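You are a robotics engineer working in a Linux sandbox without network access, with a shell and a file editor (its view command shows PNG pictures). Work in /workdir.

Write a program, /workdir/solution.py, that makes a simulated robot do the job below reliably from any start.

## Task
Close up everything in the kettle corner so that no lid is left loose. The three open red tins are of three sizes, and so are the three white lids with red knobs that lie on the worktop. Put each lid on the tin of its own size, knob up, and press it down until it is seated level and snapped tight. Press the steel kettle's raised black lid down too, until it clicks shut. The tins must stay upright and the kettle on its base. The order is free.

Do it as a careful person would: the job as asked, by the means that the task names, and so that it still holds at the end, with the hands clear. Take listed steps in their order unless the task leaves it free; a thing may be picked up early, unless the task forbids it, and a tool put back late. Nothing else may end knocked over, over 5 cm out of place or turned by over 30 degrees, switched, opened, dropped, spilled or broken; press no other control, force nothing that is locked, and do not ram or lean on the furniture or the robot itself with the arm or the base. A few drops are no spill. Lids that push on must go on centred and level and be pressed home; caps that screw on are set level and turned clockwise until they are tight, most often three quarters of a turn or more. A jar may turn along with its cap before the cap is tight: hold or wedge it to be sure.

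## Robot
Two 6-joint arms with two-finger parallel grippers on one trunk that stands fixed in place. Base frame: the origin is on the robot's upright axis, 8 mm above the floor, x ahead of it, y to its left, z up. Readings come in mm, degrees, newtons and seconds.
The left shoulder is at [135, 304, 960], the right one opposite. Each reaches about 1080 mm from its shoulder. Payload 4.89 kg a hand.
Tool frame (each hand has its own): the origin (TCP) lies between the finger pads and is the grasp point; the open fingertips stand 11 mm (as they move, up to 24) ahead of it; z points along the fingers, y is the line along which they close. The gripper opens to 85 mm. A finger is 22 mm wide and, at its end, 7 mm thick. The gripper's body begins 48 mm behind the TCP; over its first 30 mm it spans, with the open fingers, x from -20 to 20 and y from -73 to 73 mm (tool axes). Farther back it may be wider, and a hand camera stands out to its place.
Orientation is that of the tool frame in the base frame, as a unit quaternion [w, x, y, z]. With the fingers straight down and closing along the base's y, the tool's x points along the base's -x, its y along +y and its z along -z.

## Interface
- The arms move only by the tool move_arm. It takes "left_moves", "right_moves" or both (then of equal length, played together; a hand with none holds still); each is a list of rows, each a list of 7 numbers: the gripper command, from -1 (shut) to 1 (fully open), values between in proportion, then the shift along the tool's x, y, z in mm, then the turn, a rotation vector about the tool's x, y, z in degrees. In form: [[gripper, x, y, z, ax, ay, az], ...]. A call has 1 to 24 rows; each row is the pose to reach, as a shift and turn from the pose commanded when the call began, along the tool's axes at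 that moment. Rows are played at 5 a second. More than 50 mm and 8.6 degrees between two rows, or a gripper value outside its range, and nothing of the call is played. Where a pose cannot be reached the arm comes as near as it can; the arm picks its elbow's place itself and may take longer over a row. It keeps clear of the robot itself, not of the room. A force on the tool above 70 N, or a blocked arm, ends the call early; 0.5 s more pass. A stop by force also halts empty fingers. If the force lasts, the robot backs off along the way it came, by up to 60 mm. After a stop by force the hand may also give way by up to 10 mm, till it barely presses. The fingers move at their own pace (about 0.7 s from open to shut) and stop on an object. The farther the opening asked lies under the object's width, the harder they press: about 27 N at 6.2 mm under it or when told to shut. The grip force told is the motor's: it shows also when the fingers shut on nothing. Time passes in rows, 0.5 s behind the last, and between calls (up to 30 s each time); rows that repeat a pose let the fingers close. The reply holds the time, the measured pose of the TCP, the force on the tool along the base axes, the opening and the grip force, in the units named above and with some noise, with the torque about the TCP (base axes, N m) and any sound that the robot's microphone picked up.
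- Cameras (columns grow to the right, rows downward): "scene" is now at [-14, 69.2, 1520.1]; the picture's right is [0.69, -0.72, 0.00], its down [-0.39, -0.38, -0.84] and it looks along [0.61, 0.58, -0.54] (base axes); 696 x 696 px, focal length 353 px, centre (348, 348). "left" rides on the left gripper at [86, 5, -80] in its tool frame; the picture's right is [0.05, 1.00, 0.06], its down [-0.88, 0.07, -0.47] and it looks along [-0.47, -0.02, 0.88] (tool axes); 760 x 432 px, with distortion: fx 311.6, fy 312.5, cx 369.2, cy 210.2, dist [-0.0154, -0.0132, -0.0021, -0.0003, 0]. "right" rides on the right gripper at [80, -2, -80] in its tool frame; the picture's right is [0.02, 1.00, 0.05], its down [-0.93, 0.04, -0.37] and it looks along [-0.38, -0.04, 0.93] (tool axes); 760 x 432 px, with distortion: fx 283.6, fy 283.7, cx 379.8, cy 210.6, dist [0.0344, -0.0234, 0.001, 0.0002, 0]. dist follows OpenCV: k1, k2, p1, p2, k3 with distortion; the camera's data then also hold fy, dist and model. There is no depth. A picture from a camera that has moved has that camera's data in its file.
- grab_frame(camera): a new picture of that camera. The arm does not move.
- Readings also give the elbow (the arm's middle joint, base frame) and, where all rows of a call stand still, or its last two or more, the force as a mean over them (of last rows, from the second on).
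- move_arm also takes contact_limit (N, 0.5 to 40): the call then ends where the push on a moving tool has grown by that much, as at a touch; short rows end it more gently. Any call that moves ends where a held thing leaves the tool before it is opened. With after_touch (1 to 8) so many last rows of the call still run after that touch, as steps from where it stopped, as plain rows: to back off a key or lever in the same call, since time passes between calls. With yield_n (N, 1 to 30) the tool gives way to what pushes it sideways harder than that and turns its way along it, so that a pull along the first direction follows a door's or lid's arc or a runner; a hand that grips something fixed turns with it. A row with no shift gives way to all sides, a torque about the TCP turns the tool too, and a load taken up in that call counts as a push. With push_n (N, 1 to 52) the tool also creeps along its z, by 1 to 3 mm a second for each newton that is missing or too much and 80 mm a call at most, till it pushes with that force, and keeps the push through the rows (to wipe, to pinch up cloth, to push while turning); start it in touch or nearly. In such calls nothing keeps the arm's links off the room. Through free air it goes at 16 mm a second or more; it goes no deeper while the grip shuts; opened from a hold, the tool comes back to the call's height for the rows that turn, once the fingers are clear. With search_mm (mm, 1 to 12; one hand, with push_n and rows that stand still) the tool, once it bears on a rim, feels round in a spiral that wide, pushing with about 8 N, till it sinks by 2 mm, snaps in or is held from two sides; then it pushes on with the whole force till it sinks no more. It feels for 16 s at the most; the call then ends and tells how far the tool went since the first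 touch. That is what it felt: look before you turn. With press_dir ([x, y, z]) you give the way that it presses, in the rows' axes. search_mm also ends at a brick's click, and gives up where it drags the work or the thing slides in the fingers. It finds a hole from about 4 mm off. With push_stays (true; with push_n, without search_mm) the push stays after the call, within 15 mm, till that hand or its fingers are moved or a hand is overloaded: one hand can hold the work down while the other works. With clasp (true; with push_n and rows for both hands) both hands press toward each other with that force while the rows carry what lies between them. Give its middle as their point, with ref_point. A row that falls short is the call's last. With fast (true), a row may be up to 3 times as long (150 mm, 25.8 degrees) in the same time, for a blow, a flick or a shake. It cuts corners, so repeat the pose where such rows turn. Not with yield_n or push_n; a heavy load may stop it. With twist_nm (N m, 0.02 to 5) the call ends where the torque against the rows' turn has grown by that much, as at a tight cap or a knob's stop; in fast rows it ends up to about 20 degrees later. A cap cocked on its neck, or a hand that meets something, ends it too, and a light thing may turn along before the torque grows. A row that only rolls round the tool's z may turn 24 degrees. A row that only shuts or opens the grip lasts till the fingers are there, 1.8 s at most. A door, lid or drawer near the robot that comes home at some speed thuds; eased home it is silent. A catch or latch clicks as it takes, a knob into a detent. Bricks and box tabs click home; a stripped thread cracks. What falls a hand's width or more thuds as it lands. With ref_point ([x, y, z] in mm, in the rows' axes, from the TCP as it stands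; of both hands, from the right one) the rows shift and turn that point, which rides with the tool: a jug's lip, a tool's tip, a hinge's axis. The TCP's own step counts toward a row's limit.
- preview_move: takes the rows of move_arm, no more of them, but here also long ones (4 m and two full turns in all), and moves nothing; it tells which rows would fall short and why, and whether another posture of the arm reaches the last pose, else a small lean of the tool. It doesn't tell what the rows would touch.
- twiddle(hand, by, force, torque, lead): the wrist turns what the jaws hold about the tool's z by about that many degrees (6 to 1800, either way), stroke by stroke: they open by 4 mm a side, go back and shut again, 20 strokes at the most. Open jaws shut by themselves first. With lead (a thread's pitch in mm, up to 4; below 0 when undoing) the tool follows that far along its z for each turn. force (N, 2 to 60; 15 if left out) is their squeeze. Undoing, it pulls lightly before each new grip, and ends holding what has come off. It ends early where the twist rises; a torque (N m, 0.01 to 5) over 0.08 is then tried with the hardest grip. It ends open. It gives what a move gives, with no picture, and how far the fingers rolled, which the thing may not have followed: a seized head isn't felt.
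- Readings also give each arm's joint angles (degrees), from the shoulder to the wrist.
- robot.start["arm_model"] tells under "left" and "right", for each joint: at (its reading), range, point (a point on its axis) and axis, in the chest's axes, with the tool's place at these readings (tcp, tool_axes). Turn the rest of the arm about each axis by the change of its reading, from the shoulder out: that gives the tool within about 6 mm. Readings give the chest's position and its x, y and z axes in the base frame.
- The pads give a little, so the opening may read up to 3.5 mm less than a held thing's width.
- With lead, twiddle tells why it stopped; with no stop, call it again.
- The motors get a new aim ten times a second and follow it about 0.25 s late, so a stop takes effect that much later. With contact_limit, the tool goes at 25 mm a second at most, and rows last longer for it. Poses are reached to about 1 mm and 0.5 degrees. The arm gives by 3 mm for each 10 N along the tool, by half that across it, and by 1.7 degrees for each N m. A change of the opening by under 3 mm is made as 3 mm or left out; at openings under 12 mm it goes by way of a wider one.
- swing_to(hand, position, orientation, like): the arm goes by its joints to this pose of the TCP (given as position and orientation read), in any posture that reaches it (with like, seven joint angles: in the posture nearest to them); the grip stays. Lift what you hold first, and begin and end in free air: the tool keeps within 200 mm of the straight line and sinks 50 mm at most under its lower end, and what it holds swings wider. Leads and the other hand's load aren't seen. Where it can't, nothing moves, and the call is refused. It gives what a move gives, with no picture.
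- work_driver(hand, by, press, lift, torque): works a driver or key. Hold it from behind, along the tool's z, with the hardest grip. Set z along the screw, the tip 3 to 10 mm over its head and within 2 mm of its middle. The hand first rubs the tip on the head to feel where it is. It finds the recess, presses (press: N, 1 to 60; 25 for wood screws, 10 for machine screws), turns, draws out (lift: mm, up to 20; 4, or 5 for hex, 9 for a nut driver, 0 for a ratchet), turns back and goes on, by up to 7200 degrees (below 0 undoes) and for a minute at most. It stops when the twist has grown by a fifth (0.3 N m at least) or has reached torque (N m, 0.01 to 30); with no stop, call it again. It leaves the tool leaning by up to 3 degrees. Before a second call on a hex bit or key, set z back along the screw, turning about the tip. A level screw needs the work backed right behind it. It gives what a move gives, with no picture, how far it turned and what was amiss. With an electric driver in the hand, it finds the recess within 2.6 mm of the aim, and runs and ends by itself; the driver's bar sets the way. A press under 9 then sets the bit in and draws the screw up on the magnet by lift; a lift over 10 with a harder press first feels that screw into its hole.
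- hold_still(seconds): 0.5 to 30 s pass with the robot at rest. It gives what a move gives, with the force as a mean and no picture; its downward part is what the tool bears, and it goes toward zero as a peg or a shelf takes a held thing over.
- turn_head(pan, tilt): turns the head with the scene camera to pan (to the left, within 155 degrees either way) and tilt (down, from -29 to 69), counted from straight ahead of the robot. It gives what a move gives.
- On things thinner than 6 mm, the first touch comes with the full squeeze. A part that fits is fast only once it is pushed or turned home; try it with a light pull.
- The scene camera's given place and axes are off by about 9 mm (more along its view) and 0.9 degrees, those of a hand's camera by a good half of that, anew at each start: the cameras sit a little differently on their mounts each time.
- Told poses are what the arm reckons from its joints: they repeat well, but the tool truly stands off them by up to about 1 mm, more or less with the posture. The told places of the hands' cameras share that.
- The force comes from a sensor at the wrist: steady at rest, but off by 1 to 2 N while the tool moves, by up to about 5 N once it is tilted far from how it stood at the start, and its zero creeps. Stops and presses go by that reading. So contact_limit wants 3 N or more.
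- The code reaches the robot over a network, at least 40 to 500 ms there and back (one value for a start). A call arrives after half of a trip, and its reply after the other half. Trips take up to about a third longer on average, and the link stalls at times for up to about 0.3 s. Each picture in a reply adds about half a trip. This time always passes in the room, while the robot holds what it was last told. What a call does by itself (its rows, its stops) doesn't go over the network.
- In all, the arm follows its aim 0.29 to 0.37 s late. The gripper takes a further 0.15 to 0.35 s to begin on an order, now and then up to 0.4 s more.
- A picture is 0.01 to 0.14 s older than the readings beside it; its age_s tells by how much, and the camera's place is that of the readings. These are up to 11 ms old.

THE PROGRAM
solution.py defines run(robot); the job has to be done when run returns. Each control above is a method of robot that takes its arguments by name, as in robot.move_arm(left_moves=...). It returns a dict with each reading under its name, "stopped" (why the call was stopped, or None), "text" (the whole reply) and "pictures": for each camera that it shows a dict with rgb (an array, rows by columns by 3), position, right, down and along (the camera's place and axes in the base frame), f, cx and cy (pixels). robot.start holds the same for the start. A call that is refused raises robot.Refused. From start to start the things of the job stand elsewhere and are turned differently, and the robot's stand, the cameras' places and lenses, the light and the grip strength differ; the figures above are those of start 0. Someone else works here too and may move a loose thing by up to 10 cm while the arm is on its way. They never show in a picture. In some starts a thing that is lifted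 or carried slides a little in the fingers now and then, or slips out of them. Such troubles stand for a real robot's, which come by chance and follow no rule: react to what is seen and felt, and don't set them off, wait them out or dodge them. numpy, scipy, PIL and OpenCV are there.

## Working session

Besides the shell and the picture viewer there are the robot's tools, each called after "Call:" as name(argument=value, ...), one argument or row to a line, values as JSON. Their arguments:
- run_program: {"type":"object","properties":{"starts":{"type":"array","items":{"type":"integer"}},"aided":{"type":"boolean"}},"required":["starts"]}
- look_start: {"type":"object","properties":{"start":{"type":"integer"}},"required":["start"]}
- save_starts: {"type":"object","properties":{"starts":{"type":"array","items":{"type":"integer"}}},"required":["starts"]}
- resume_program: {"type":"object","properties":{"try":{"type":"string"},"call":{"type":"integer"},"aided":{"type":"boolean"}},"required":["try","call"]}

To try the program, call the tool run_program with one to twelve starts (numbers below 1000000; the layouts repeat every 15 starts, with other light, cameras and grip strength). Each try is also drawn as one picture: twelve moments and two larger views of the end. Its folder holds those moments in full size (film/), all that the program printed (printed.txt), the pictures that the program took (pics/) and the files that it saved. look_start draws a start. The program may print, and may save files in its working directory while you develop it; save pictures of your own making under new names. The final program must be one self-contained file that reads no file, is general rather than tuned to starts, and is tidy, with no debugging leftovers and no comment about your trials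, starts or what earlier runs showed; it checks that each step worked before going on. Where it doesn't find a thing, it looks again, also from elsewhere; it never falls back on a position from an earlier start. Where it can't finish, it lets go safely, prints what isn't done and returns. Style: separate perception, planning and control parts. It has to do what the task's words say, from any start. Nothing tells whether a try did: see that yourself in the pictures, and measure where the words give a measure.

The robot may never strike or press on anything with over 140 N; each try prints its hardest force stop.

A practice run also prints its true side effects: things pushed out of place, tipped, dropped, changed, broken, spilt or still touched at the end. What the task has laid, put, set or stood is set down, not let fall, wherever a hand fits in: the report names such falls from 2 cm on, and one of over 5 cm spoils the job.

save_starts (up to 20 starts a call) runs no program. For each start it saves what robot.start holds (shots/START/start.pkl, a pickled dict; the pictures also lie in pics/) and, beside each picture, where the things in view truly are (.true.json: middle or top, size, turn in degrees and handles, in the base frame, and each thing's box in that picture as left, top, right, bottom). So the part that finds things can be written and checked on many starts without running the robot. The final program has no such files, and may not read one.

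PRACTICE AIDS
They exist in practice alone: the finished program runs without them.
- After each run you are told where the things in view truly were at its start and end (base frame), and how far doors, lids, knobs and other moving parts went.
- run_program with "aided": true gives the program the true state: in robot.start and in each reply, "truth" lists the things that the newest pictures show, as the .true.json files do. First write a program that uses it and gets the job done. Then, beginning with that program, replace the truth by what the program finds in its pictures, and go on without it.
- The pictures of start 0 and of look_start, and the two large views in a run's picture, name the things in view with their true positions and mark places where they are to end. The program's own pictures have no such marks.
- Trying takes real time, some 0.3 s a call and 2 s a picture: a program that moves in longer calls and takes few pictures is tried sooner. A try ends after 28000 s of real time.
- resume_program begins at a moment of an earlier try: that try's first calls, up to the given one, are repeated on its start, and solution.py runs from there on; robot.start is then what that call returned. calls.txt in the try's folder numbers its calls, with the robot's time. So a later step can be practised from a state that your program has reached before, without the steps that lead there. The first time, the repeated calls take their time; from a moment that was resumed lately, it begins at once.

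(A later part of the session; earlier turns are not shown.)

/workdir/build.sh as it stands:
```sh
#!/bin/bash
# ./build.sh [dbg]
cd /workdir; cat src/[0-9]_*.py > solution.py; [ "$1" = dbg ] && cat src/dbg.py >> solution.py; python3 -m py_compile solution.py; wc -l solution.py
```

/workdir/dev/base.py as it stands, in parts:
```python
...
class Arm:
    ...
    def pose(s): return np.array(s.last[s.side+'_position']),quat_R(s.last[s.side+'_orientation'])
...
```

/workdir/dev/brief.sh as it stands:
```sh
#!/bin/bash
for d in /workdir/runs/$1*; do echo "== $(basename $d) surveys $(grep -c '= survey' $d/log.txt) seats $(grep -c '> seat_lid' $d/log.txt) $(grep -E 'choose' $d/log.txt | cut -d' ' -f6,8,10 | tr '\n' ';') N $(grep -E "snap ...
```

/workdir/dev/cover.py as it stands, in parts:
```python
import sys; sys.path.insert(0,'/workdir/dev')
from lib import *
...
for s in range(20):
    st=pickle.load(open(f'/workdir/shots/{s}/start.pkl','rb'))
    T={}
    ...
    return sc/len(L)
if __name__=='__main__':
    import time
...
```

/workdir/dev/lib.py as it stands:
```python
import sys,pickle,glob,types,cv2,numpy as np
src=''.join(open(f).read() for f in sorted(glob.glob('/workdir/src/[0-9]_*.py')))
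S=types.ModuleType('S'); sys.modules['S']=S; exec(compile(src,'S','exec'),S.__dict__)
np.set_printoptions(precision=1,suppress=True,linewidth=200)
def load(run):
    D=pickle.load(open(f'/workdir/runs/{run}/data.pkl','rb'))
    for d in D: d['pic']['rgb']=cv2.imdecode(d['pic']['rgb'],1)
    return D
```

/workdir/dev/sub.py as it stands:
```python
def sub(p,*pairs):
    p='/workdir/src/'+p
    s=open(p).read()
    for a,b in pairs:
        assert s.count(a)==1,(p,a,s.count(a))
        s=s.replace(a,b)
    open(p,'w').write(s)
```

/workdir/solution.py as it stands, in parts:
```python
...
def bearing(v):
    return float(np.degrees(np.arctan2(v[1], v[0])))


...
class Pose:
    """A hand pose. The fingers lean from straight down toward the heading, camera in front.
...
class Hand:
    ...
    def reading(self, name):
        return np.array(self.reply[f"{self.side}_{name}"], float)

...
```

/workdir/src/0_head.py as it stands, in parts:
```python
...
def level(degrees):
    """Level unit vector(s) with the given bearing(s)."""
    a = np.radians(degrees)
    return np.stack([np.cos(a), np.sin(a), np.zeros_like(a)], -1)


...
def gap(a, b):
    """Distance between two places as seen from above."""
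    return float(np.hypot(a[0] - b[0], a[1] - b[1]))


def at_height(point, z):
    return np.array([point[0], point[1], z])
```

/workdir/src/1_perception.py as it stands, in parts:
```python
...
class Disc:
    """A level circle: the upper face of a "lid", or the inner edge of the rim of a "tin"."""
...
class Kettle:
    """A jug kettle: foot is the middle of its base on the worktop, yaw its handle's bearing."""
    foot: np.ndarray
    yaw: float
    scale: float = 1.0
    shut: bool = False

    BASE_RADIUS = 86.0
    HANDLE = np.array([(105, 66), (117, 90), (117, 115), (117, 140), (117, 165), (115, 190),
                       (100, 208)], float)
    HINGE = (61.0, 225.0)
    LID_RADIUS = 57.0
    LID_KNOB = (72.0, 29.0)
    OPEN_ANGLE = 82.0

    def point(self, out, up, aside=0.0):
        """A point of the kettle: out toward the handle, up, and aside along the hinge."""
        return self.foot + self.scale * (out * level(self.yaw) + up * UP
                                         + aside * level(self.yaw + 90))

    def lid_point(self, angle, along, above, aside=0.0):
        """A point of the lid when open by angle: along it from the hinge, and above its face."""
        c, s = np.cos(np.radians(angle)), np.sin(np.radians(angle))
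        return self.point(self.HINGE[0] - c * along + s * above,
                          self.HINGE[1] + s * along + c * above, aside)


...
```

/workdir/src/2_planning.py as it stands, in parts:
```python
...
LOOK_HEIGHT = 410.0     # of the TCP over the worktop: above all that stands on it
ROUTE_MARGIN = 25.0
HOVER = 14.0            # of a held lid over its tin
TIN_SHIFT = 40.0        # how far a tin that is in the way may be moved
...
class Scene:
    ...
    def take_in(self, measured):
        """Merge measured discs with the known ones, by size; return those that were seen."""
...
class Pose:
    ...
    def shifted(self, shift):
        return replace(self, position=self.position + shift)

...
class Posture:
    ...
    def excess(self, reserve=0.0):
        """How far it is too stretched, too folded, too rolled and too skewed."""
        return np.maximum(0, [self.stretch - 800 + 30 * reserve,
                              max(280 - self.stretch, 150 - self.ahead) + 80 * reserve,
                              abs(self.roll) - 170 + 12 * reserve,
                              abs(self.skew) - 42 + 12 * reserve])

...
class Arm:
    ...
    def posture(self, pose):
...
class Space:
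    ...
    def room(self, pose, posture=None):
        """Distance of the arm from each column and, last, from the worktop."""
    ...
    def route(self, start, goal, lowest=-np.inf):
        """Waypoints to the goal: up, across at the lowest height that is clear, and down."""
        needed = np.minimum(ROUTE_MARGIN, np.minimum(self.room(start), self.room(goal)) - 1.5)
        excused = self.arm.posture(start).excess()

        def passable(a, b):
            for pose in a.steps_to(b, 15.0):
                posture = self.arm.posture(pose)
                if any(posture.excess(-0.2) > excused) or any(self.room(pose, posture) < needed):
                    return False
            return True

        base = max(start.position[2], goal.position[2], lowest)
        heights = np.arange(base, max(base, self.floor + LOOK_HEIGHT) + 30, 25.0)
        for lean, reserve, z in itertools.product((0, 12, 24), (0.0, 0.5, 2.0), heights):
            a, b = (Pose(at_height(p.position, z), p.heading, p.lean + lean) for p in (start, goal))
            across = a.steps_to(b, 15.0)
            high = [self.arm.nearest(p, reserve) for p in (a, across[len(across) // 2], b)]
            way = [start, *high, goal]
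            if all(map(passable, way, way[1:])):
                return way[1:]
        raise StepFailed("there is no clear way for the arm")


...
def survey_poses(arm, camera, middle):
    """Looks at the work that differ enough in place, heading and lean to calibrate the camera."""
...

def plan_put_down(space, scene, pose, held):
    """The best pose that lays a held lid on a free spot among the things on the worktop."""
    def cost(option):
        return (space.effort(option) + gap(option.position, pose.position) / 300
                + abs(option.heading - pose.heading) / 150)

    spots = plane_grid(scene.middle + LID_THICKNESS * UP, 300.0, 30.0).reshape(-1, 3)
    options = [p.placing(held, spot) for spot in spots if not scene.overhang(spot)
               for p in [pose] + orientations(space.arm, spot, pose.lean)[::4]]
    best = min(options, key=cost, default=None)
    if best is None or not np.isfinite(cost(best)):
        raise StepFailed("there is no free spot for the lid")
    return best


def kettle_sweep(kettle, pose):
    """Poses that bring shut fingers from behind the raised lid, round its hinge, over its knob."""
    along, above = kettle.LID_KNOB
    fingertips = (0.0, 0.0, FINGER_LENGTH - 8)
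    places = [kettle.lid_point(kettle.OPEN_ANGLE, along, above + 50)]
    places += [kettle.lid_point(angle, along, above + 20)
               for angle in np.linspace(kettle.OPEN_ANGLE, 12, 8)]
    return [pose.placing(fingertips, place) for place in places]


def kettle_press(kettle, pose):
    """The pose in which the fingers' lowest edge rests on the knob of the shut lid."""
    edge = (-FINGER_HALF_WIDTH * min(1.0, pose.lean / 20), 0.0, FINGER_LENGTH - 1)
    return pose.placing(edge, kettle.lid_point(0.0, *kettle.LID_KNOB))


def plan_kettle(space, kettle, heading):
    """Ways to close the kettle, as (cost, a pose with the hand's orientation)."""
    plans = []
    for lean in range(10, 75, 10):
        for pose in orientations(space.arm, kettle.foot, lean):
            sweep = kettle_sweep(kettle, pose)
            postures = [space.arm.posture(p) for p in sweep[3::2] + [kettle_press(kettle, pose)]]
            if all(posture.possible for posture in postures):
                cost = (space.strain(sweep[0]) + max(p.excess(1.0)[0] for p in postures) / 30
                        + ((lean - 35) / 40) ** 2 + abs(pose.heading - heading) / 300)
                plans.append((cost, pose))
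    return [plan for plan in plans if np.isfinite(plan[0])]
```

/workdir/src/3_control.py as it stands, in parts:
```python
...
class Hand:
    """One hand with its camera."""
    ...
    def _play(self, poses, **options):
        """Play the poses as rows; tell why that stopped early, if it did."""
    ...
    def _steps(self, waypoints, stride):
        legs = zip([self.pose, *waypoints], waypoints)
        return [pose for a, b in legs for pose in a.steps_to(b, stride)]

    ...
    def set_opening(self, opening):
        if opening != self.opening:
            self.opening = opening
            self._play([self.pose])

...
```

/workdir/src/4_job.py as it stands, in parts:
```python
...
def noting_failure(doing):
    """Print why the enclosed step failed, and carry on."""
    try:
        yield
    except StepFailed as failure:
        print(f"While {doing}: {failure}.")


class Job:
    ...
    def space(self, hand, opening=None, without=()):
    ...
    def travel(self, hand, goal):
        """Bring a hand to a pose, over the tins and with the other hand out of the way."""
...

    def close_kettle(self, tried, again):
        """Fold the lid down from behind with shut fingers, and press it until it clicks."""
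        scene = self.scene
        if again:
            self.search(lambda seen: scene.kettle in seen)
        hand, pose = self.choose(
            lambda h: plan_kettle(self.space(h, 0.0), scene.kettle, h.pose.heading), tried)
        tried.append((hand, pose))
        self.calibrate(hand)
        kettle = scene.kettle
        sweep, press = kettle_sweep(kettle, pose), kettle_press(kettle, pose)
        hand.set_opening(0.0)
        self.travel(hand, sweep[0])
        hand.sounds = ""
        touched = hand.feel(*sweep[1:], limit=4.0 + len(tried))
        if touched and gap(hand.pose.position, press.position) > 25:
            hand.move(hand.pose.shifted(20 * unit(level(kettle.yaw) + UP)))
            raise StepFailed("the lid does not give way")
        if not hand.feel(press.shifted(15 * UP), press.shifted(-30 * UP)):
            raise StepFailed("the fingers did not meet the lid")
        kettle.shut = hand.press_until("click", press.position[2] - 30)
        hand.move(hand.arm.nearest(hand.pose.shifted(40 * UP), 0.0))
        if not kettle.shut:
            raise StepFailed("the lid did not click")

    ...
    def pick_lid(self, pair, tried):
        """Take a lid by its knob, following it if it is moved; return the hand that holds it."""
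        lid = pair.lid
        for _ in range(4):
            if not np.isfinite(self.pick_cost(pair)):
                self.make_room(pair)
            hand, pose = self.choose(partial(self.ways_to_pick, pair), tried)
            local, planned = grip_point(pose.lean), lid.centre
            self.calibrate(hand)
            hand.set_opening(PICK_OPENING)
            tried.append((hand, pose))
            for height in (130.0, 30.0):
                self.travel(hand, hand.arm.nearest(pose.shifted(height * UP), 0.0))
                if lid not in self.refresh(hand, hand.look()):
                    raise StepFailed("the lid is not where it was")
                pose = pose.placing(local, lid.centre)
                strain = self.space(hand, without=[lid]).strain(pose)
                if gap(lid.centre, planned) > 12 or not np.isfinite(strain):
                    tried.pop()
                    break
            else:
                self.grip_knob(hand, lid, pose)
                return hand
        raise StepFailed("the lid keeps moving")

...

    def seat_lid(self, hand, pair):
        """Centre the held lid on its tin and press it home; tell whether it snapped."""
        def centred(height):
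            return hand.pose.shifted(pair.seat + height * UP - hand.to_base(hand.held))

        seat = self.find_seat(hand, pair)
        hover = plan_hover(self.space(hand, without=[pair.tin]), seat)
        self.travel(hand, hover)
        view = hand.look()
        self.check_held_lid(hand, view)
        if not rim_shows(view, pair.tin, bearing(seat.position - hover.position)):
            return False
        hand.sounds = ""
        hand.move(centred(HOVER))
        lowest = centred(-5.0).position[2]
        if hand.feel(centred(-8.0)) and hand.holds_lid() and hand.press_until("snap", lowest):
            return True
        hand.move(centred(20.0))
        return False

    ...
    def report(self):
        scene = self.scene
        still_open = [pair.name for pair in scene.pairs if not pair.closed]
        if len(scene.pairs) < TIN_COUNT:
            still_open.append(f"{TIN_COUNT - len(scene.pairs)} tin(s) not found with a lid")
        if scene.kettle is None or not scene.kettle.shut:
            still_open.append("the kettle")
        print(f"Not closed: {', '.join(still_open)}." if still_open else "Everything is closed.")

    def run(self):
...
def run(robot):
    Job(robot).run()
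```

```bash
cd /workdir && cat > dev/fuzz.py <<'E'
import sys,io,contextlib,time; sys.path.insert(0,'/workdir/dev')
from lib import *
ST={s:pickle.load(open(f'/workdir/shots/{s}/start.pkl','rb')) for s in (0,1,5)}
def layout(seed,disturb):
    g=np.random.default_rng(seed)
    R=[42,47,52,40,45,50]
    def ok(P,m): return all(np.linalg.norm(P[i]-P[j])>R[i]+R[j]+m for i in range(6) for j in range(i)) and all(np.linalg.norm(p)>r+100 and np.linalg.norm(p-[-85,-78])>r+30 and p[0]-r>-350 and p[1]-r>-430 for p,r in zip(P,R))
    while True:
        P=np.array([(-250,-40),(-155,-332),(20,-332),(-265,-260),(-55,-260),(220,-300)],float)+g.uniform(-1,1,(6,2))*[(15,20),(20,8),(20,8),(55,130),(90,56),(90,60)]
        if ok(P,30): break
    rob=np.array([g.uniform(-160,50),g.uniform(-1060,-1005)]); yaw=g.choice([0,0,0,0,45,-45])+g.uniform(-12,6)
    who=-1
    if disturb:
        who=g.integers(6)
        while True:
            Q=P.copy(); Q[who]+=g.uniform(40,100)*S.level(g.uniform(0,360))[:2]
            if ok(Q,15): P=Q; break
    n=S.level(yaw); u=S.level(yaw-90); top=g.uniform(900,917)
    w=lambda p,z:S.at_height((p[0]-rob[0])*u+(p[1]-rob[1])*n,top+z)
    discs=[('lid',w(P[i],4.5),R[i]-.3) for i in range(3)]+[('tin',w(P[3+i],90+15*i),R[3+i]-3.1) for i in range(3)]
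    return discs,w((0,0),0),yaw+g.uniform(125,137),ST[0 if yaw>20 else 5 if yaw<-20 else 1],(who,P.round().astype(int).tolist(),rob.round(),round(yaw))
def play(h,poses,**o):
    h.pose=poses[-1]; h.aimed_axes=h.pose.axes; CNT[0]+=len(poses)
    for p in poses:
        q=h.arm.posture(p)
        if q.stretch>812 or abs(q.roll)>178: print('BEYOND',round(q.stretch),round(q.roll),sys._getframe(2).f_code.co_name); break
    x,y,z,w=S.Rotation.from_matrix(h.aimed_axes).as_quat()
    h.reply={f'{h.side}_position':h.pose.position,f'{h.side}_orientation':[w,x,y,z],f'{h.side}_opening':h.opening or (23. if h.lid or h.pose.position[2]<1060 else 0)}
CNT=[0]
def feel(h,*w,limit=4):
    f=sys._getframe(1); who=f.f_code.co_name; w=list(w); t=False
    if who=='grip_knob': w[-1]=w[-1].shifted(14.5*S.UP); t=True
    if who=='seat_lid': w[-1]=w[-1].shifted(8*S.UP); t=True
    if who=='put_down': w[-1]=w[-1].shifted(9*S.UP); t=True
    if who=='close_kettle' and len(w)==2: w[-1]=w[-1].shifted(30*S.UP); t=True
    h._play(h._steps(w,10.)); return t
S.Hand._play=play; S.Hand.feel=feel; S.Hand.press_until=lambda *a:True; S.Hand.look=lambda h:None
S.rim_shows=lambda *a:True; S.find_held_lid=lambda v,l:l.centre
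S.Job.refresh=lambda j,h,v:j.scene.discs
def one(seed,disturb):
    discs,foot,yaw,st,info=layout(seed,disturb); CNT[0]=0
    S.find_work_area=lambda v:S.at_height(np.mean([d[1] for d in discs[1:]],0),foot[2])
    def survey(j,h,mid):
        for p in S.survey_poses(h.arm,h.camera,mid):
            with S.noting_failure('look'): j.travel(h,p); h.set_opening(0.)
        h.mount=np.zeros(6)
        if not j.scene.discs: j.scene.take_in([S.Disc(*d) for d in discs]); j.scene.kettle=S.Kettle(foot,yaw)
        return j.scene.discs+[j.scene.kettle]
    S.Job.survey=survey; S.Job.ATTEMPTS=3
    o=io.StringIO(); j=S.Job(types.SimpleNamespace(start=st))
    with contextlib.redirect_stdout(o): j.run()
    L=[l for l in o.getvalue().splitlines() if not l.startswith(('Closed','Everything'))]
    sh=[round(S.gap(d.centre,e[1])) for d,e in zip(j.scene.discs[3:],discs[3:])]
    return L,sh,info,j
if __name__=='__main__':
    t=time.time(); seed=int(sys.argv[2]); n=bad=shifted=0
    while time.time()-t<float(sys.argv[3]):
        L,sh,info,j=one(seed,int(sys.argv[1])); n+=1; bad+=any(l.startswith('Not') for l in L); shifted+=max(sh)>0
        if L or max(sh)>45: print(seed,'moved',info[0],'reach',round(min(S.gap(h.arm.base,layout(seed,int(sys.argv[1]))[0][0][1]) for h in j.hands)),sh,[l.replace('While closing the tin of about ','')[:60] for l in dict.fromkeys(L)],flush=True)
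        seed+=1
    print('n',n,'bad',bad,'shifted',shifted)
E
export OMP_NUM_THREADS=1 OPENBLAS_NUM_THREADS=1; python3 dev/fuzz.py 0 0 480 > /tmp/f0 2>&1 & python3 dev/fuzz.py 1 1000 480 > /tmp/f1 2>&1; wait; tail -n 22 /tmp/f0 /tmp/f1 | cut -c1-220
```

```text
==> /tmp/f0 <==
47 moved -1 reach 947 [0, 0, 0] ['While closing the kettle: neither hand can get at it.', 'Not closed: the kettle.']
48 moved -1 reach 1047 [0, 0, 0] ['80 mm: neither hand can get at the lid.', 'Not closed: the tin of about 80 mm.']
53 moved -1 reach 952 [0, 0, 0] ['While closing the kettle: neither hand can get at it.', 'Not closed: the kettle.']
54 moved -1 reach 946 [0, 0, 0] ['While closing the kettle: neither hand can get at it.', 'Not closed: the kettle.']
59 moved -1 reach 959 [0, 0, 0] ['While closing the kettle: neither hand can get at it.', 'Not closed: the kettle.']
60 moved -1 reach 1007 [0, 0, 0] ['While closing the kettle: neither hand can get at it.', 'Not closed: the kettle.']
61 moved -1 reach 1002 [0, 0, 0] ['While closing the kettle: neither hand can get at it.', 'Not closed: the kettle.']
74 moved -1 reach 981 [0, 0, 0] ['While closing the kettle: neither hand can get at it.', 'Not closed: the kettle.']
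76 moved -1 reach 939 [0, 0, 0] ['While closing the kettle: neither hand can get at it.', 'Not closed: the kettle.']
77 moved -1 reach 973 [0, 0, 0] ['While closing the kettle: neither hand can get at it.', 'Not closed: the kettle.']
79 moved -1 reach 1053 [0, 0, 0] ['80 mm: neither hand can get at the lid.', 'Not closed: the tin of about 80 mm.']
82 moved -1 reach 960 [0, 0, 0] ['While closing the kettle: neither hand can get at it.', 'Not closed: the kettle.']
85 moved -1 reach 976 [0, 0, 0] ['While closing the kettle: neither hand can get at it.', 'Not closed: the kettle.']
95 moved -1 reach 964 [0, 0, 0] ['While closing the kettle: neither hand can get at it.', 'Not closed: the kettle.']
101 moved -1 reach 956 [0, 0, 0] ['While closing the kettle: neither hand can get at it.', 'Not closed: the kettle.']
104 moved -1 reach 968 [0, 0, 0] ['While closing the kettle: neither hand can get at it.', 'Not closed: the kettle.']
106 moved -1 reach 1017 [0, 0, 0] ['80 mm: neither hand can get at the lid.', 'Not closed: the tin of about 80 mm.']
109 moved -1 reach 963 [0, 0, 0] ['While closing the kettle: neither hand can get at it.', 'Not closed: the kettle.']
113 moved -1 reach 1009 [0, 0, 0] ['While closing the kettle: neither hand can get at it.', 'Not closed: the kettle.']
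114 moved -1 reach 965 [0, 0, 0] ['While closing the kettle: neither hand can get at it.', 'Not closed: the kettle.']
117 moved -1 reach 976 [0, 0, 0] ['While closing the kettle: neither hand can get at it.', 'Not closed: the kettle.']
n 118 bad 30 shifted 2

==> /tmp/f1 <==
1026 moved 4 reach 1025 [0, 0, 0] ['80 mm: neither hand can get at the lid.', 'Not closed: the tin of about 80 mm.']
1027 moved 4 reach 964 [0, 0, 0] ['While closing the kettle: neither hand can get at it.', 'Not closed: the kettle.']
1038 moved 5 reach 953 [0, 0, 0] ['While closing the kettle: neither hand can get at it.', 'Not closed: the kettle.']
1044 moved 1 reach 918 [0, 0, 0] ['While closing the kettle: neither hand can get at it.', 'Not closed: the kettle.']
1047 moved 2 reach 993 [0, 0, 0] ['While closing the kettle: neither hand can get at it.', 'Not closed: the kettle.']
1052 moved 2 reach 945 [0, 0, 0] ['While closing the kettle: neither hand can get at it.', 'Not closed: the kettle.']
1059 moved 3 reach 984 [0, 0, 0] ['While closing the kettle: neither hand can get at it.', 'Not closed: the kettle.']
1060 moved 0 reach 952 [0, 0, 0] ['While closing the kettle: neither hand can get at it.', 'Not closed: the kettle.']
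1065 moved 3 reach 929 [0, 0, 0] ['While closing the kettle: neither hand can get at it.', 'Not closed: the kettle.']
1067 moved 1 reach 976 [0, 0, 0] ['While closing the kettle: neither hand can get at it.', 'Not closed: the kettle.']
1068 moved 0 reach 1013 [0, 0, 0] ['While closing the kettle: neither hand can get at it.', '80 mm: there is no clear way for the arm.', 'While putting a lid down: there is no clear way for the arm.', 'Not closed: the ti
1071 moved 2 reach 959 [0, 0, 0] ['While closing the kettle: neither hand can get at it.', 'Not closed: the kettle.']
1096 moved 4 reach 908 [0, 0, 0] ['While closing the kettle: neither hand can get at it.', 'Not closed: the kettle.']
1099 moved 0 reach 993 [0, 0, 0] ['While closing the kettle: neither hand can get at it.', 'Not closed: the kettle.']
1100 moved 0 reach 1004 [0, 0, 0] ['While closing the kettle: neither hand can get at it.', 'Not closed: the kettle.']
1106 moved 3 reach 987 [0, 0, 0] ['While closing the kettle: neither hand can get at it.', 'Not closed: the kettle.']
1109 moved 3 reach 934 [0, 0, 0] ['While closing the kettle: neither hand can get at it.', 'Not closed: the kettle.']
1110 moved 2 reach 958 [0, 0, 0] ['While closing the kettle: neither hand can get at it.', 'Not closed: the kettle.']
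1111 moved 1 reach 949 [0, 0, 0] ['While closing the kettle: neither hand can get at it.', 'Not closed: the kettle.']
1112 moved 4 reach 946 [0, 0, 0] ['While closing the kettle: neither hand can get at it.', 'Not closed: the kettle.']
1115 moved 0 reach 978 [0, 0, 0] ['While closing the kettle: neither hand can get at it.', 'Not closed: the kettle.']
n 116 bad 24 shifted 2
```

```bash
cd /workdir && cat src/[0-9]_*.py > solution.py && cat >> solution.py <<'E'


def run(robot):
    j=Job(robot); h=j.hands[0]; a=h.arm
    p=Pose(np.array([880.,200.,1130.]),325,40.)
    j.travel(h,p)
    out=level(bearing(p.position-a.base))
    for want in (795,803,808,811,814,816):
        while a.posture(p).stretch<want: p=p.shifted(0.5*out)
        h._play(h._steps([p],20.)+[p])
        print(want,np.round(h.reading('position')-p.position,1),h.reading('joint angles')[3],[str(v)[:100] for k,v in h.reply.items() if ' hand' in k])
E
cat > /tmp/e.py <<'E'
import sys; sys.path.insert(0,'/workdir/dev')
from fuzz import *
for seed,d in ((106,0),(1026,1),(1068,1)):
    discs,foot,yaw,st,info=layout(seed,d); print(seed,info,[x[1][:2] for x in (discs[0],discs[3],discs[4])])
E
python3 /tmp/e.py; grep -hv "kettle: neither hand can get at it.', 'Not closed: the kettle" /tmp/f0 /tmp/f1 | cut -c1-170
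```

```text
106 (-1, [[-260, -42], [-154, -330], [12, -338], [-250, -161], [-69, -212], [288, -295]], array([ -150., -1059.]), -11) [array([1019.3,  -83.2]), array([900.7, -70.9]), array([ 815.9, -239.4])]
1026 (np.int64(4), [[-246, -34], [-147, -334], [8, -335], [-283, -287], [-63, -157], [196, -319]], array([ -158., -1050.]), -8) [array([1018.2,  -56.2]), array([772.4,  16.8]), array([ 870.8, -219.5])]
1068 (np.int64(0), [[-147, -11], [-169, -330], [40, -332], [-232, -138], [-26, -205], [252, -276]], array([  -62., -1039.]), 2) [array([1025.7,  115.3]), array([895.6, 196.7]), array([835.3, -11.5])]
48 moved -1 reach 1047 [0, 0, 0] ['80 mm: neither hand can get at the lid.', 'Not closed: the tin of about 80 mm.']
79 moved -1 reach 1053 [0, 0, 0] ['80 mm: neither hand can get at the lid.', 'Not closed: the tin of about 80 mm.']
106 moved -1 reach 1017 [0, 0, 0] ['80 mm: neither hand can get at the lid.', 'Not closed: the tin of about 80 mm.']
n 118 bad 30 shifted 2
1002 moved 0 reach 1065 [0, 0, 0] ['80 mm: neither hand can get at the lid.', 'Not closed: the tin of about 80 mm.']
1026 moved 4 reach 1025 [0, 0, 0] ['80 mm: neither hand can get at the lid.', 'Not closed: the tin of about 80 mm.']
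1068 moved 0 reach 1013 [0, 0, 0] ['While closing the kettle: neither hand can get at it.', '80 mm: there is no clear way for the arm.', 'While putting a lid down: there 
n 116 bad 24 shifted 2
```

Call:
run_program(
  starts=[1],
  aided=true,
)

```text
start 1: the program ran to its end; ended at 20 s after 9 calls; force stops 0; side effects: none; picture: runs/012_start1/film.png
truly, at the start (base frame, mm): tea tin middle [803.0, -118.0, 969.0], turned 173.0 degrees; salt tin middle [742.0, 126.0, 961.0], turned 86.0 degrees; sugar tin middle [707.0, -405.0, 976.0], turned -137.0 degrees; kettle lid middle [971.0, -167.0, 1197.0], turned to 82.0 degrees (shut 0.0, open 82.0)
truly, at the end (base frame, mm): tea tin middle [803.0, -118.0, 969.0], turned 173.0 degrees; salt tin middle [742.0, 126.0, 961.0], turned 86.0 degrees; sugar tin middle [707.0, -405.0, 976.0], turned -137.0 degrees; kettle lid middle [971.0, -167.0, 1197.0], turned to 82.0 degrees (shut 0.0, open 82.0); salt tin lid middle [998.0, 36.0, 930.0], turned 145.0 degrees; front right hob knob middle [752.0, 297.0, 933.0], turned to 0.0 degrees (shut 0.0, open 180.0); steel kettle middle [982.0, -186.0, 1038.0], turned 121.0 degrees; back right hob knob middle [761.0, 376.0, 933.0], turned to 0.0 degrees (shut 0.0, open 180.0); tea tin lid middle [708.0, -15.0, 930.0], turned 158.0 degrees; kettle base middle [998.0, -212.0, 928.0], turned 121.0 degrees; front left hob knob middle [771.0, 455.0, 933.0], turned to 0.0 degrees (shut 0.0, open 180.0)
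truly, parts that move: kettle lid turns from 0 (shut) to 82 (open) degrees: 82 at the start, 82 to 82 on the way, 82 at the end; front right hob knob turns from 0 (shut) to 180 (open) degrees: 0 at the start, 0 to 0 on the way, 0 at the end; back right hob knob turns from 0 (shut) to 180 (open) degrees: 0 at the start, 0 to 0 on the way, 0 at the end; front left hob knob turns from 0 (shut) to 180 (open) degrees: 0 at the start, 0 to 0 on the way, 0 at the end; back left hob knob turns from 0 (shut) to 180 (open) degrees: 0 at the start, 0 to 0 on the way, 0 at the end; oven temperature dial turns from 0 (shut) to 260 (open) degrees: 0 at the start, 0 to 0 on the way, 0 at the end
795 [ 0.1 -0.8  0. ] 26.6 []
803 [-0.1 -0.4  0.6] 21.3 []
808 [-0.   0.3  0.3] 17.2 []
811 [-0.3 -0.4  0.1] 14.3 []
814 [ 0.4 -0.3  0.2] 9.2 []
816 [-0.5  0.2  0.1] 7.4 []
```

```bash
cd /workdir && ./build.sh
```

```text
1376 solution.py
```

```bash
cd /workdir && python3 - <<'E'
import sys; sys.path.insert(0,'/workdir/dev')
from sub import sub
sub('2_planning.py',
("self.stretch - 800 + 30 * reserve","self.stretch - 811 + 40 * reserve"),
("ROUTE_MARGIN = 25.0\n",""),
('''        needed = np.minimum(ROUTE_MARGIN, np.minimum(self.room(start), self.room(goal)) - 1.5)
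''','''        at_ends = np.minimum(self.room(start), self.room(goal)) - 1.5
'''),
('''        def passable(a, b):
''','''        def passable(a, b, margin):
            needed = np.minimum(margin, at_ends)
'''),
("posture.excess(-0.2) > excused","posture.excess(-0.1) > excused"),
('''        for lean, reserve, z in itertools.product((0, 12, 24), (0.0, 0.5, 2.0), heights):
''','''        for margin, lean, reserve, z in itertools.product((25, 6), (0, 12, 24), (0.2, 0.6, 2.0),
                                                          heights):
'''),
("            if all(map(passable, way, way[1:])):","            if all(passable(p, q, margin) for p, q in zip(way, way[1:])):"),
('''def kettle_sweep(kettle, pose):
    """Poses that bring shut fingers from behind the raised lid, round its hinge, over its knob."""
    along, above = kettle.LID_KNOB
''','''def kettle_spot(kettle, pose):
    """Where the lid is pushed: at its knob or, with fingers held out flat, on its near side."""
    if pose.lean < FLAT_LEAN:
        return kettle.LID_KNOB
    along, above, aside = kettle.LID_SIDE
    return along, above, np.copysign(aside, np.sin(np.radians(kettle.yaw - pose.heading)))


def kettle_sweep(kettle, pose):
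    """Poses that bring shut fingers from behind the raised lid, round its hinge, to above it."""
    along, above, aside = kettle_spot(kettle, pose)
'''),
("along, above + 50)]","along, above + 50, aside)]"),
("along, above + 20)\n","along, above + 20, aside)\n"),
("rests on the knob of the shut lid","rests on the shut lid"),
("*kettle.LID_KNOB))","*kettle_spot(kettle, pose)))"),
("    for lean in range(10, 75, 10):","    for lean in (*range(10, FLAT_LEAN, 10), FLAT_LEAN):"),
('''                        + ((lean - 35) / 40) ** 2 + abs(pose.heading - heading) / 300)
''','''                        + ((lean - 35) / 40) ** 2 + 2 * (lean == FLAT_LEAN)
                        + abs(pose.heading - heading) / 300)
'''),
("HOVER = 14.0 ","FLAT_LEAN = 75          # of fingers that have to reach as far as they can\nHOVER = 14.0 "))
sub('1_perception.py',("    LID_KNOB = (72.0, 29.0)\n","    LID_KNOB = (72.0, 29.0, 0.0)\n    LID_SIDE = (52.0, 10.0, 35.0)\n"))
s=open('src/4_job.py').read()
s=s.replace("UP), 0.0)","UP), 0.2)")
open('src/4_job.py','w').write(s)
E
grep -n "UP), 0.2" src/4_job.py | wc -l; sed -i 's/q.stretch>812/q.stretch>816/' dev/fuzz.py
./build.sh dbg; cat >> solution.py <<'E'
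_pk=plan_kettle
def plan_kettle(space,*a): return [(c+(5 if (space.arm.outer>0)==(a[0].foot[1]>0) else 0),p) for c,p in _pk(space,*a) if p.lean==75]
Job.close_tin=lambda self,pair,*a,**k: setattr(pair,'closed',True)
E
```

```text
4
1451 solution.py
```

Call:
run_program(
  starts=[4,6,12],
  aided=true,
)

```text
start 4: the program ran to its end; ended at 84 s after 28 calls; force stops 0; side effects: none; picture: runs/013_start4/film.png
truly, at the start (base frame, mm): tea tin middle [834.0, 166.0, 958.0], turned -174.0 degrees; salt tin middle [874.0, 361.0, 951.0], turned -36.0 degrees; sugar tin middle [764.0, -204.0, 966.0], turned -86.0 degrees; kettle lid middle [1008.0, 154.0, 1187.0], turned to 82.0 degrees (shut 0.0, open 82.0)
truly, at the end (base frame, mm): tea tin middle [834.0, 166.0, 958.0], turned -174.0 degrees; salt tin middle [874.0, 361.0, 951.0], turned -36.0 degrees; sugar tin middle [764.0, -204.0, 966.0], turned -86.0 degrees; kettle lid middle [1042.0, 118.0, 1131.0], turned to -0.0 degrees (shut 0.0, open 82.0)
truly, parts that move: kettle lid turns from 0 (shut) to 82 (open) degrees: 82 at the start, -0 to 82 on the way, -0 at the end; coffee maker lid turns from 0 (shut) to 95 (open) degrees: -0 at the start, -0 to -0 on the way, -0 at the end; kettle switch turns from 0 (shut) to 14 (open) degrees: 0 at the start, 0 to 0 on the way, 0 at the end; top cutlery unit drawer slides from 0 (shut) to 475 (open) mm: 0 at the start, 0 to 0 on the way, 0 at the end; coffee maker switch turns from -18 (shut) to 18 (open) degrees: -18 at the start, -18 to -18 on the way, -18 at the end
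Closed the kettle.
Closed the tin of about 100 mm.
Closed the tin of about 90 mm.
Closed the tin of about 80 mm.
Everything is closed.

start 6: the program ran to its end; ended at 209 s after 92 calls; force stops 0; side effects: none; picture: runs/013_start6/film.png
truly, at the start (base frame, mm): tea tin middle [845.0, -126.0, 969.0], turned 179.0 degrees; salt tin middle [872.0, 95.0, 962.0], turned 104.0 degrees; sugar tin middle [729.0, -422.0, 977.0], turned -41.0 degrees; kettle lid middle [1017.0, -159.0, 1198.0], turned to 82.0 degrees (shut 0.0, open 82.0)
truly, at the end (base frame, mm): tea tin middle [845.0, -126.0, 969.0], turned 179.0 degrees; salt tin middle [872.0, 95.0, 962.0], turned 104.0 degrees; sugar tin middle [729.0, -422.0, 977.0], turned -41.0 degrees; kettle lid middle [1017.0, -159.0, 1198.0], turned to 82.0 degrees (shut 0.0, open 82.0)
truly, parts that move: kettle lid turns from 0 (shut) to 82 (open) degrees: 82 at the start, 82 to 82 on the way, 82 at the end; front right hob knob turns from 0 (shut) to 180 (open) degrees: 0 at the start, 0 to 0 on the way, 0 at the end
While closing the kettle: neither hand can get at it.
While closing the kettle: neither hand can get at it.
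While closing the kettle: neither hand can get at it.
While closing the kettle: neither hand can get at it.
While closing the kettle: neither hand can get at it.
While closing the kettle: neither hand can get at it.
Closed the tin of about 100 mm.
Closed the tin of about 90 mm.
Closed the tin of about 80 mm.
Not closed: the kettle.

start 12: the program ran to its end; ended at 187 s after 92 calls; force stops 0; side effects: none; picture: runs/013_start12/film.png
truly, at the start (base frame, mm): tea tin middle [806.0, -38.0, 963.0], turned -167.0 degrees; salt tin middle [831.0, 138.0, 955.0], turned -53.0 degrees; sugar tin middle [709.0, -276.0, 970.0], turned -6.0 degrees; kettle lid middle [986.0, -47.0, 1191.0], turned to 82.0 degrees (shut 0.0, open 82.0)
truly, at the end (base frame, mm): tea tin middle [806.0, -38.0, 963.0], turned -167.0 degrees; salt tin middle [831.0, 138.0, 955.0], turned -53.0 degrees; sugar tin middle [709.0, -276.0, 970.0], turned -6.0 degrees; kettle lid middle [986.0, -47.0, 1191.0], turned to 82.0 degrees (shut 0.0, open 82.0)
truly, parts that move: kettle lid turns from 0 (shut) to 82 (open) degrees: 82 at the start, 82 to 82 on the way, 82 at the end; coffee maker lid turns from 0 (shut) to 95 (open) degrees: -0 at the start, -0 to -0 on the way, -0 at the end
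While closing the kettle: neither hand can get at it.
While closing the kettle: neither hand can get at it.
While closing the kettle: neither hand can get at it.
While closing the kettle: neither hand can get at it.
While closing the kettle: neither hand can get at it.
While closing the kettle: neither hand can get at it.
Closed the tin of about 100 mm.
Closed the tin of about 90 mm.
Closed the tin of about 80 mm.
Not closed: the kettle.
```

```bash
cd /workdir && ./build.sh; dev/brief.sh 013; grep -A16 "> close_kettle" runs/013_start6/log.txt | cut -c1-120; export OMP_NUM_THREADS=1 OPENBLAS_NUM_THREADS=1; python3 dev/fuzz.py 0 0 480 > /tmp/f0 2>&1 & python3 dev/fuzz.py 1 1000 480 > /tmp/f1 2>&1; wait; tail -n 10 /tmp/f0 /tmp/f1 | cut -c1-180
```

```text
1388 solution.py
== 013_start12 surveys 6 seats 0  N  
== 013_start4 surveys 1 seats 0 left 323 75; N 25  
== 013_start6 surveys 6 seats 0  N  
> close_kettle
> let_go
  #15 t38.4 r n1  [526.5, -253.7, 1314.7] F [0.7, 0.9, 1.8] op 48.5  
  #16 t40.3 r n4  [526.9, -253.8, 1384.8] F [-0.2, 0.8, 1.5] op 48.5  
> close_kettle
  #17 t44.3 r n15  [651.3, -302.4, 1327.0] F [-0.1, -0.1, 0.7] op 48.5  
  #18 t46.1 r n1  [651.2, -302.5, 1327.1] F [-0.5, -0.3, 0.5] op 0.0  
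  #20 t49.9 r n12  [739.0, -175.1, 1327.0] F [-0.2, 0.0, 0.5] op 0.0  
  #22 t53.5 r n10  [681.6, 60.8, 1326.5] F [-0.1, 0.4, 1.3] op 0.0  
  #24 t56.7 r n9  [609.6, 34.2, 1326.8] F [0.7, 0.7, 0.3] op 0.0  
  #26 t60.1 r n10  [447.9, -80.8, 1327.3] F [1.0, 1.2, 1.2] op 0.0  
  #28 t63.4 r n9  [526.0, -253.6, 1326.8] F [0.3, 1.1, 1.4] op 0.0  
= survey #29 pic11 cpu5.7 right mount [-1.6 -0.5 -9.4  0.1 -0.   0.1] top 917.4 l51.8e[-0.6 -0.9 -0.1] l46.7e[-1.1 -0.9 
> let_go
  #30 t71.8 r n1  [526.0, -253.5, 1326.9] F [0.1, 1.1, 1.9] op 47.5  
  #31 t73.6 r n4  [526.6, -253.5, 1397.0] F [-0.3, 0.9, 1.7] op 47.5  
> close_kettle
  #32 t77.8 r n16  [651.6, -302.6, 1327.0] F [-0.2, -0.3, 0.5] op 47.5  
  #33 t79.7 r n1  [651.6, -302.6, 1326.6] F [-0.1, -0.1, 0.5] op 0.0  
  #35 t83.6 r n12  [739.1, -175.4, 1326.5] F [-0.5, -0.1, 0.0] op 0.0  
  #37 t87.0 r n10  [681.5, 61.0, 1326.9] F [0.2, 0.2, 1.0] op 0.0  
  #39 t90.2 r n9  [609.6, 34.4, 1326.7] F [0.8, 0.0, -0.1] op 0.0  
  #41 t93.8 r n10  [448.6, -81.2, 1327.3] F [0.7, 0.8, 1.4] op 0.0  
  #43 t97.0 r n9  [526.6, -254.2, 1327.1] F [0.1, 1.3, 1.7] op 0.0  
= survey #44 pic17 cpu4.9 right mount [-1.9 -0.6 -9.4  0.1 -0.   0.1] top 917.4 l51.8e[-0.4 -0.6  0.2] l46.7e[-1.1 -0.6 
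> let_go
  #45 t104.5 r n1  [526.6, -254.2, 1327.1] F [0.2, 1.1, 1.3] op 48.0  
  #46 t106.2 r n4  [527.0, -253.9, 1396.8] F [0.1, 0.6, 1.6] op 48.0  
> close_kettle
  #47 t110.5 r n16  [652.2, -302.5, 1326.8] F [-0.4, -0.1, 0.3] op 48.0  
  #48 t112.4 r n1  [652.3, -302.6, 1326.8] F [-0.2, -0.3, 0.4] op 0.0  
  #50 t116.3 r n12  [738.7, -174.9, 1326.9] F [0.0, -0.2, 0.4] op 0.0  
  #52 t119.7 r n10  [681.7, 61.1, 1326.3] F [-0.1, 0.4, 1.5] op 0.0  
  #54 t123.0 r n9  [609.6, 34.3, 1327.0] F [0.4, 0.2, 0.7] op 0.0  
  #56 t126.5 r n10  [448.7, -81.0, 1327.1] F [0.9, 1.3, 1.8] op 0.0  
  #58 t129.8 r n9  [526.3, -254.0, 1326.8] F [0.3, 0.9, 1.9] op 0.0  
= survey #59 pic23 cpu5.0 right mount [-1.7 -0.4 -9.9  0.1  0.   0.1] top 917.4 l51.8e[-0.4 -1.1  0.2] l46.7e[-1.  -1.1 
> let_go
  #60 t137.5 r n1  [526.6, -254.0, 1327.0] F [0.1, 0.8, 2.3] op 48.5  
  #61 t139.3 r n4  [526.9, -253.9, 1396.9] F [0.0, 0.6, 1.6] op 48.5  
> close_kettle
  #62 t143.4 r n16  [651.9, -302.8, 1326.8] F [0.0, -0.3, 0.5] op 48.5  
  #63 t145.4 r n1  [651.8, -302.8, 1327.0] F [-0.2, -0.1, 0.4] op 0.0  
  #65 t149.2 r n12  [738.9, -174.5, 1326.4] F [-0.1, 0.1, 1.0] op 0.0  
  #67 t152.7 r n10  [681.3, 61.0, 1326.6] F [0.1, 0.1, 1.4] op 0.0  
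  #69 t155.9 r n9  [609.5, 33.9, 1326.4] F [0.4, 0.0, 0.5] op 0.0  
  #71 t159.3 r n10  [448.3, -81.1, 1326.9] F [1.0, 0.8, 1.2] op 0.0  
  #73 t162.6 r n9  [526.8, -253.8, 1327.0] F [0.0, 1.0, 2.4] op 0.0  
= survey #74 pic29 cpu4.8 right mount [-1.3  0.1 -9.4  0.1 -0.   0.2] top 917.4 l51.8e[-0.8 -1.   0.2] l46.7e[-1.3 -1.  
> let_go
  #75 t169.9 r n1  [526.8, -253.9, 1326.9] F [0.2, 0.8, 2.1] op 47.5  
  #76 t171.7 r n4  [527.1, -253.9, 1397.0] F [0.0, 0.4, 1.8] op 47.5  
> close_kettle
  #77 t175.8 r n16  [651.9, -302.6, 1326.8] F [-0.3, -0.2, 0.1] op 47.5  
  #78 t178.0 r n1  [651.8, -302.7, 1326.9] F [-0.3, -0.5, 0.5] op 0.0  
  #80 t181.8 r n12  [738.9, -174.9, 1326.4] F [0.0, -0.1, 0.8] op 0.0  
  #82 t185.1 r n10  [681.8, 61.0, 1326.4] F [0.2, 0.4, 1.4] op 0.0  
  #84 t188.4 r n9  [609.5, 34.1, 1326.8] F [0.3, 0.2, 0.1] op 0.0  
  #86 t191.8 r n10  [448.3, -81.7, 1326.8] F [1.3, 1.0, 1.6] op 0.0  
  #88 t195.0 r n9  [527.1, -254.2, 1327.1] F [0.1, 1.1, 2.0] op 0.0  
= survey #89 pic35 cpu5.1 right mount [-1.4  0.2 -9.   0.1  0.   0.1] top 917.4 l51.8e[-1.  -1.   0.5] l46.7e[-1.5 -1.3 
> let_go
  #90 t202.8 r n1  [527.0, -254.1, 1327.1] F [0.3, 1.1, 2.2] op 48.5  
  #91 t204.6 r n4  [527.3, -253.9, 1396.7] F [0.3, 0.9, 1.9] op 48.5  
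  #92 t209.2 r n18  [351.0, -340.5, 1342.2] F [0.2, -0.3, 0.8] op 48.5  
==> /tmp/f0 <==
36 moved -1 reach 962 [0, 0, 0] ['While closing the kettle: neither hand can get at it.', 'Not closed: the kettle.']
46 moved -1 reach 942 [0, 0, 0] ['While closing the kettle: neither hand can get at it.', 'Not closed: the kettle.']
48 moved -1 reach 1047 [0, 0, 0] ['80 mm: neither hand can get at the lid.', 'Not closed: the tin of about 80 mm.']
59 moved -1 reach 959 [0, 0, 0] ['While closing the kettle: neither hand can get at it.', 'Not closed: the kettle.']
61 moved -1 reach 1002 [0, 0, 0] ['While closing the kettle: neither hand can get at it.', 'Not closed: the kettle.']
74 moved -1 reach 981 [0, 0, 0] ['While closing the kettle: neither hand can get at it.', 'Not closed: the kettle.']
76 moved -1 reach 939 [0, 0, 0] ['While closing the kettle: neither hand can get at it.', 'Not closed: the kettle.']
82 moved -1 reach 960 [0, 0, 0] ['While closing the kettle: neither hand can get at it.', 'Not closed: the kettle.']
95 moved -1 reach 964 [0, 0, 0] ['While closing the kettle: neither hand can get at it.', 'Not closed: the kettle.']
n 108 bad 12 shifted 2

==> /tmp/f1 <==
1004 moved 1 reach 928 [0, 0, 0] ['While closing the kettle: neither hand can get at it.', 'Not closed: the kettle.']
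1022 moved 4 reach 972 [0, 0, 0] ['While closing the kettle: neither hand can get at it.', 'Not closed: the kettle.']
1027 moved 4 reach 964 [0, 0, 0] ['While closing the kettle: neither hand can get at it.', 'Not closed: the kettle.']
1052 moved 2 reach 945 [0, 0, 0] ['While closing the kettle: neither hand can get at it.', 'Not closed: the kettle.']
1067 moved 1 reach 976 [0, 0, 0] ['While closing the kettle: neither hand can get at it.', 'Not closed: the kettle.']
1068 moved 0 reach 1013 [0, 0, 0] ['While closing the kettle: neither hand can get at it.', '80 mm: there is no clear way for the arm.', 'While putting a lid down: there is no clea
1096 moved 4 reach 908 [0, 0, 0] ['While closing the kettle: neither hand can get at it.', 'Not closed: the kettle.']
1099 moved 0 reach 993 [0, 0, 0] ['While closing the kettle: neither hand can get at it.', 'Not closed: the kettle.']
1100 moved 0 reach 1004 [0, 0, 0] ['While closing the kettle: neither hand can get at it.', 'Not closed: the kettle.']
n 104 bad 10 shifted 3
```

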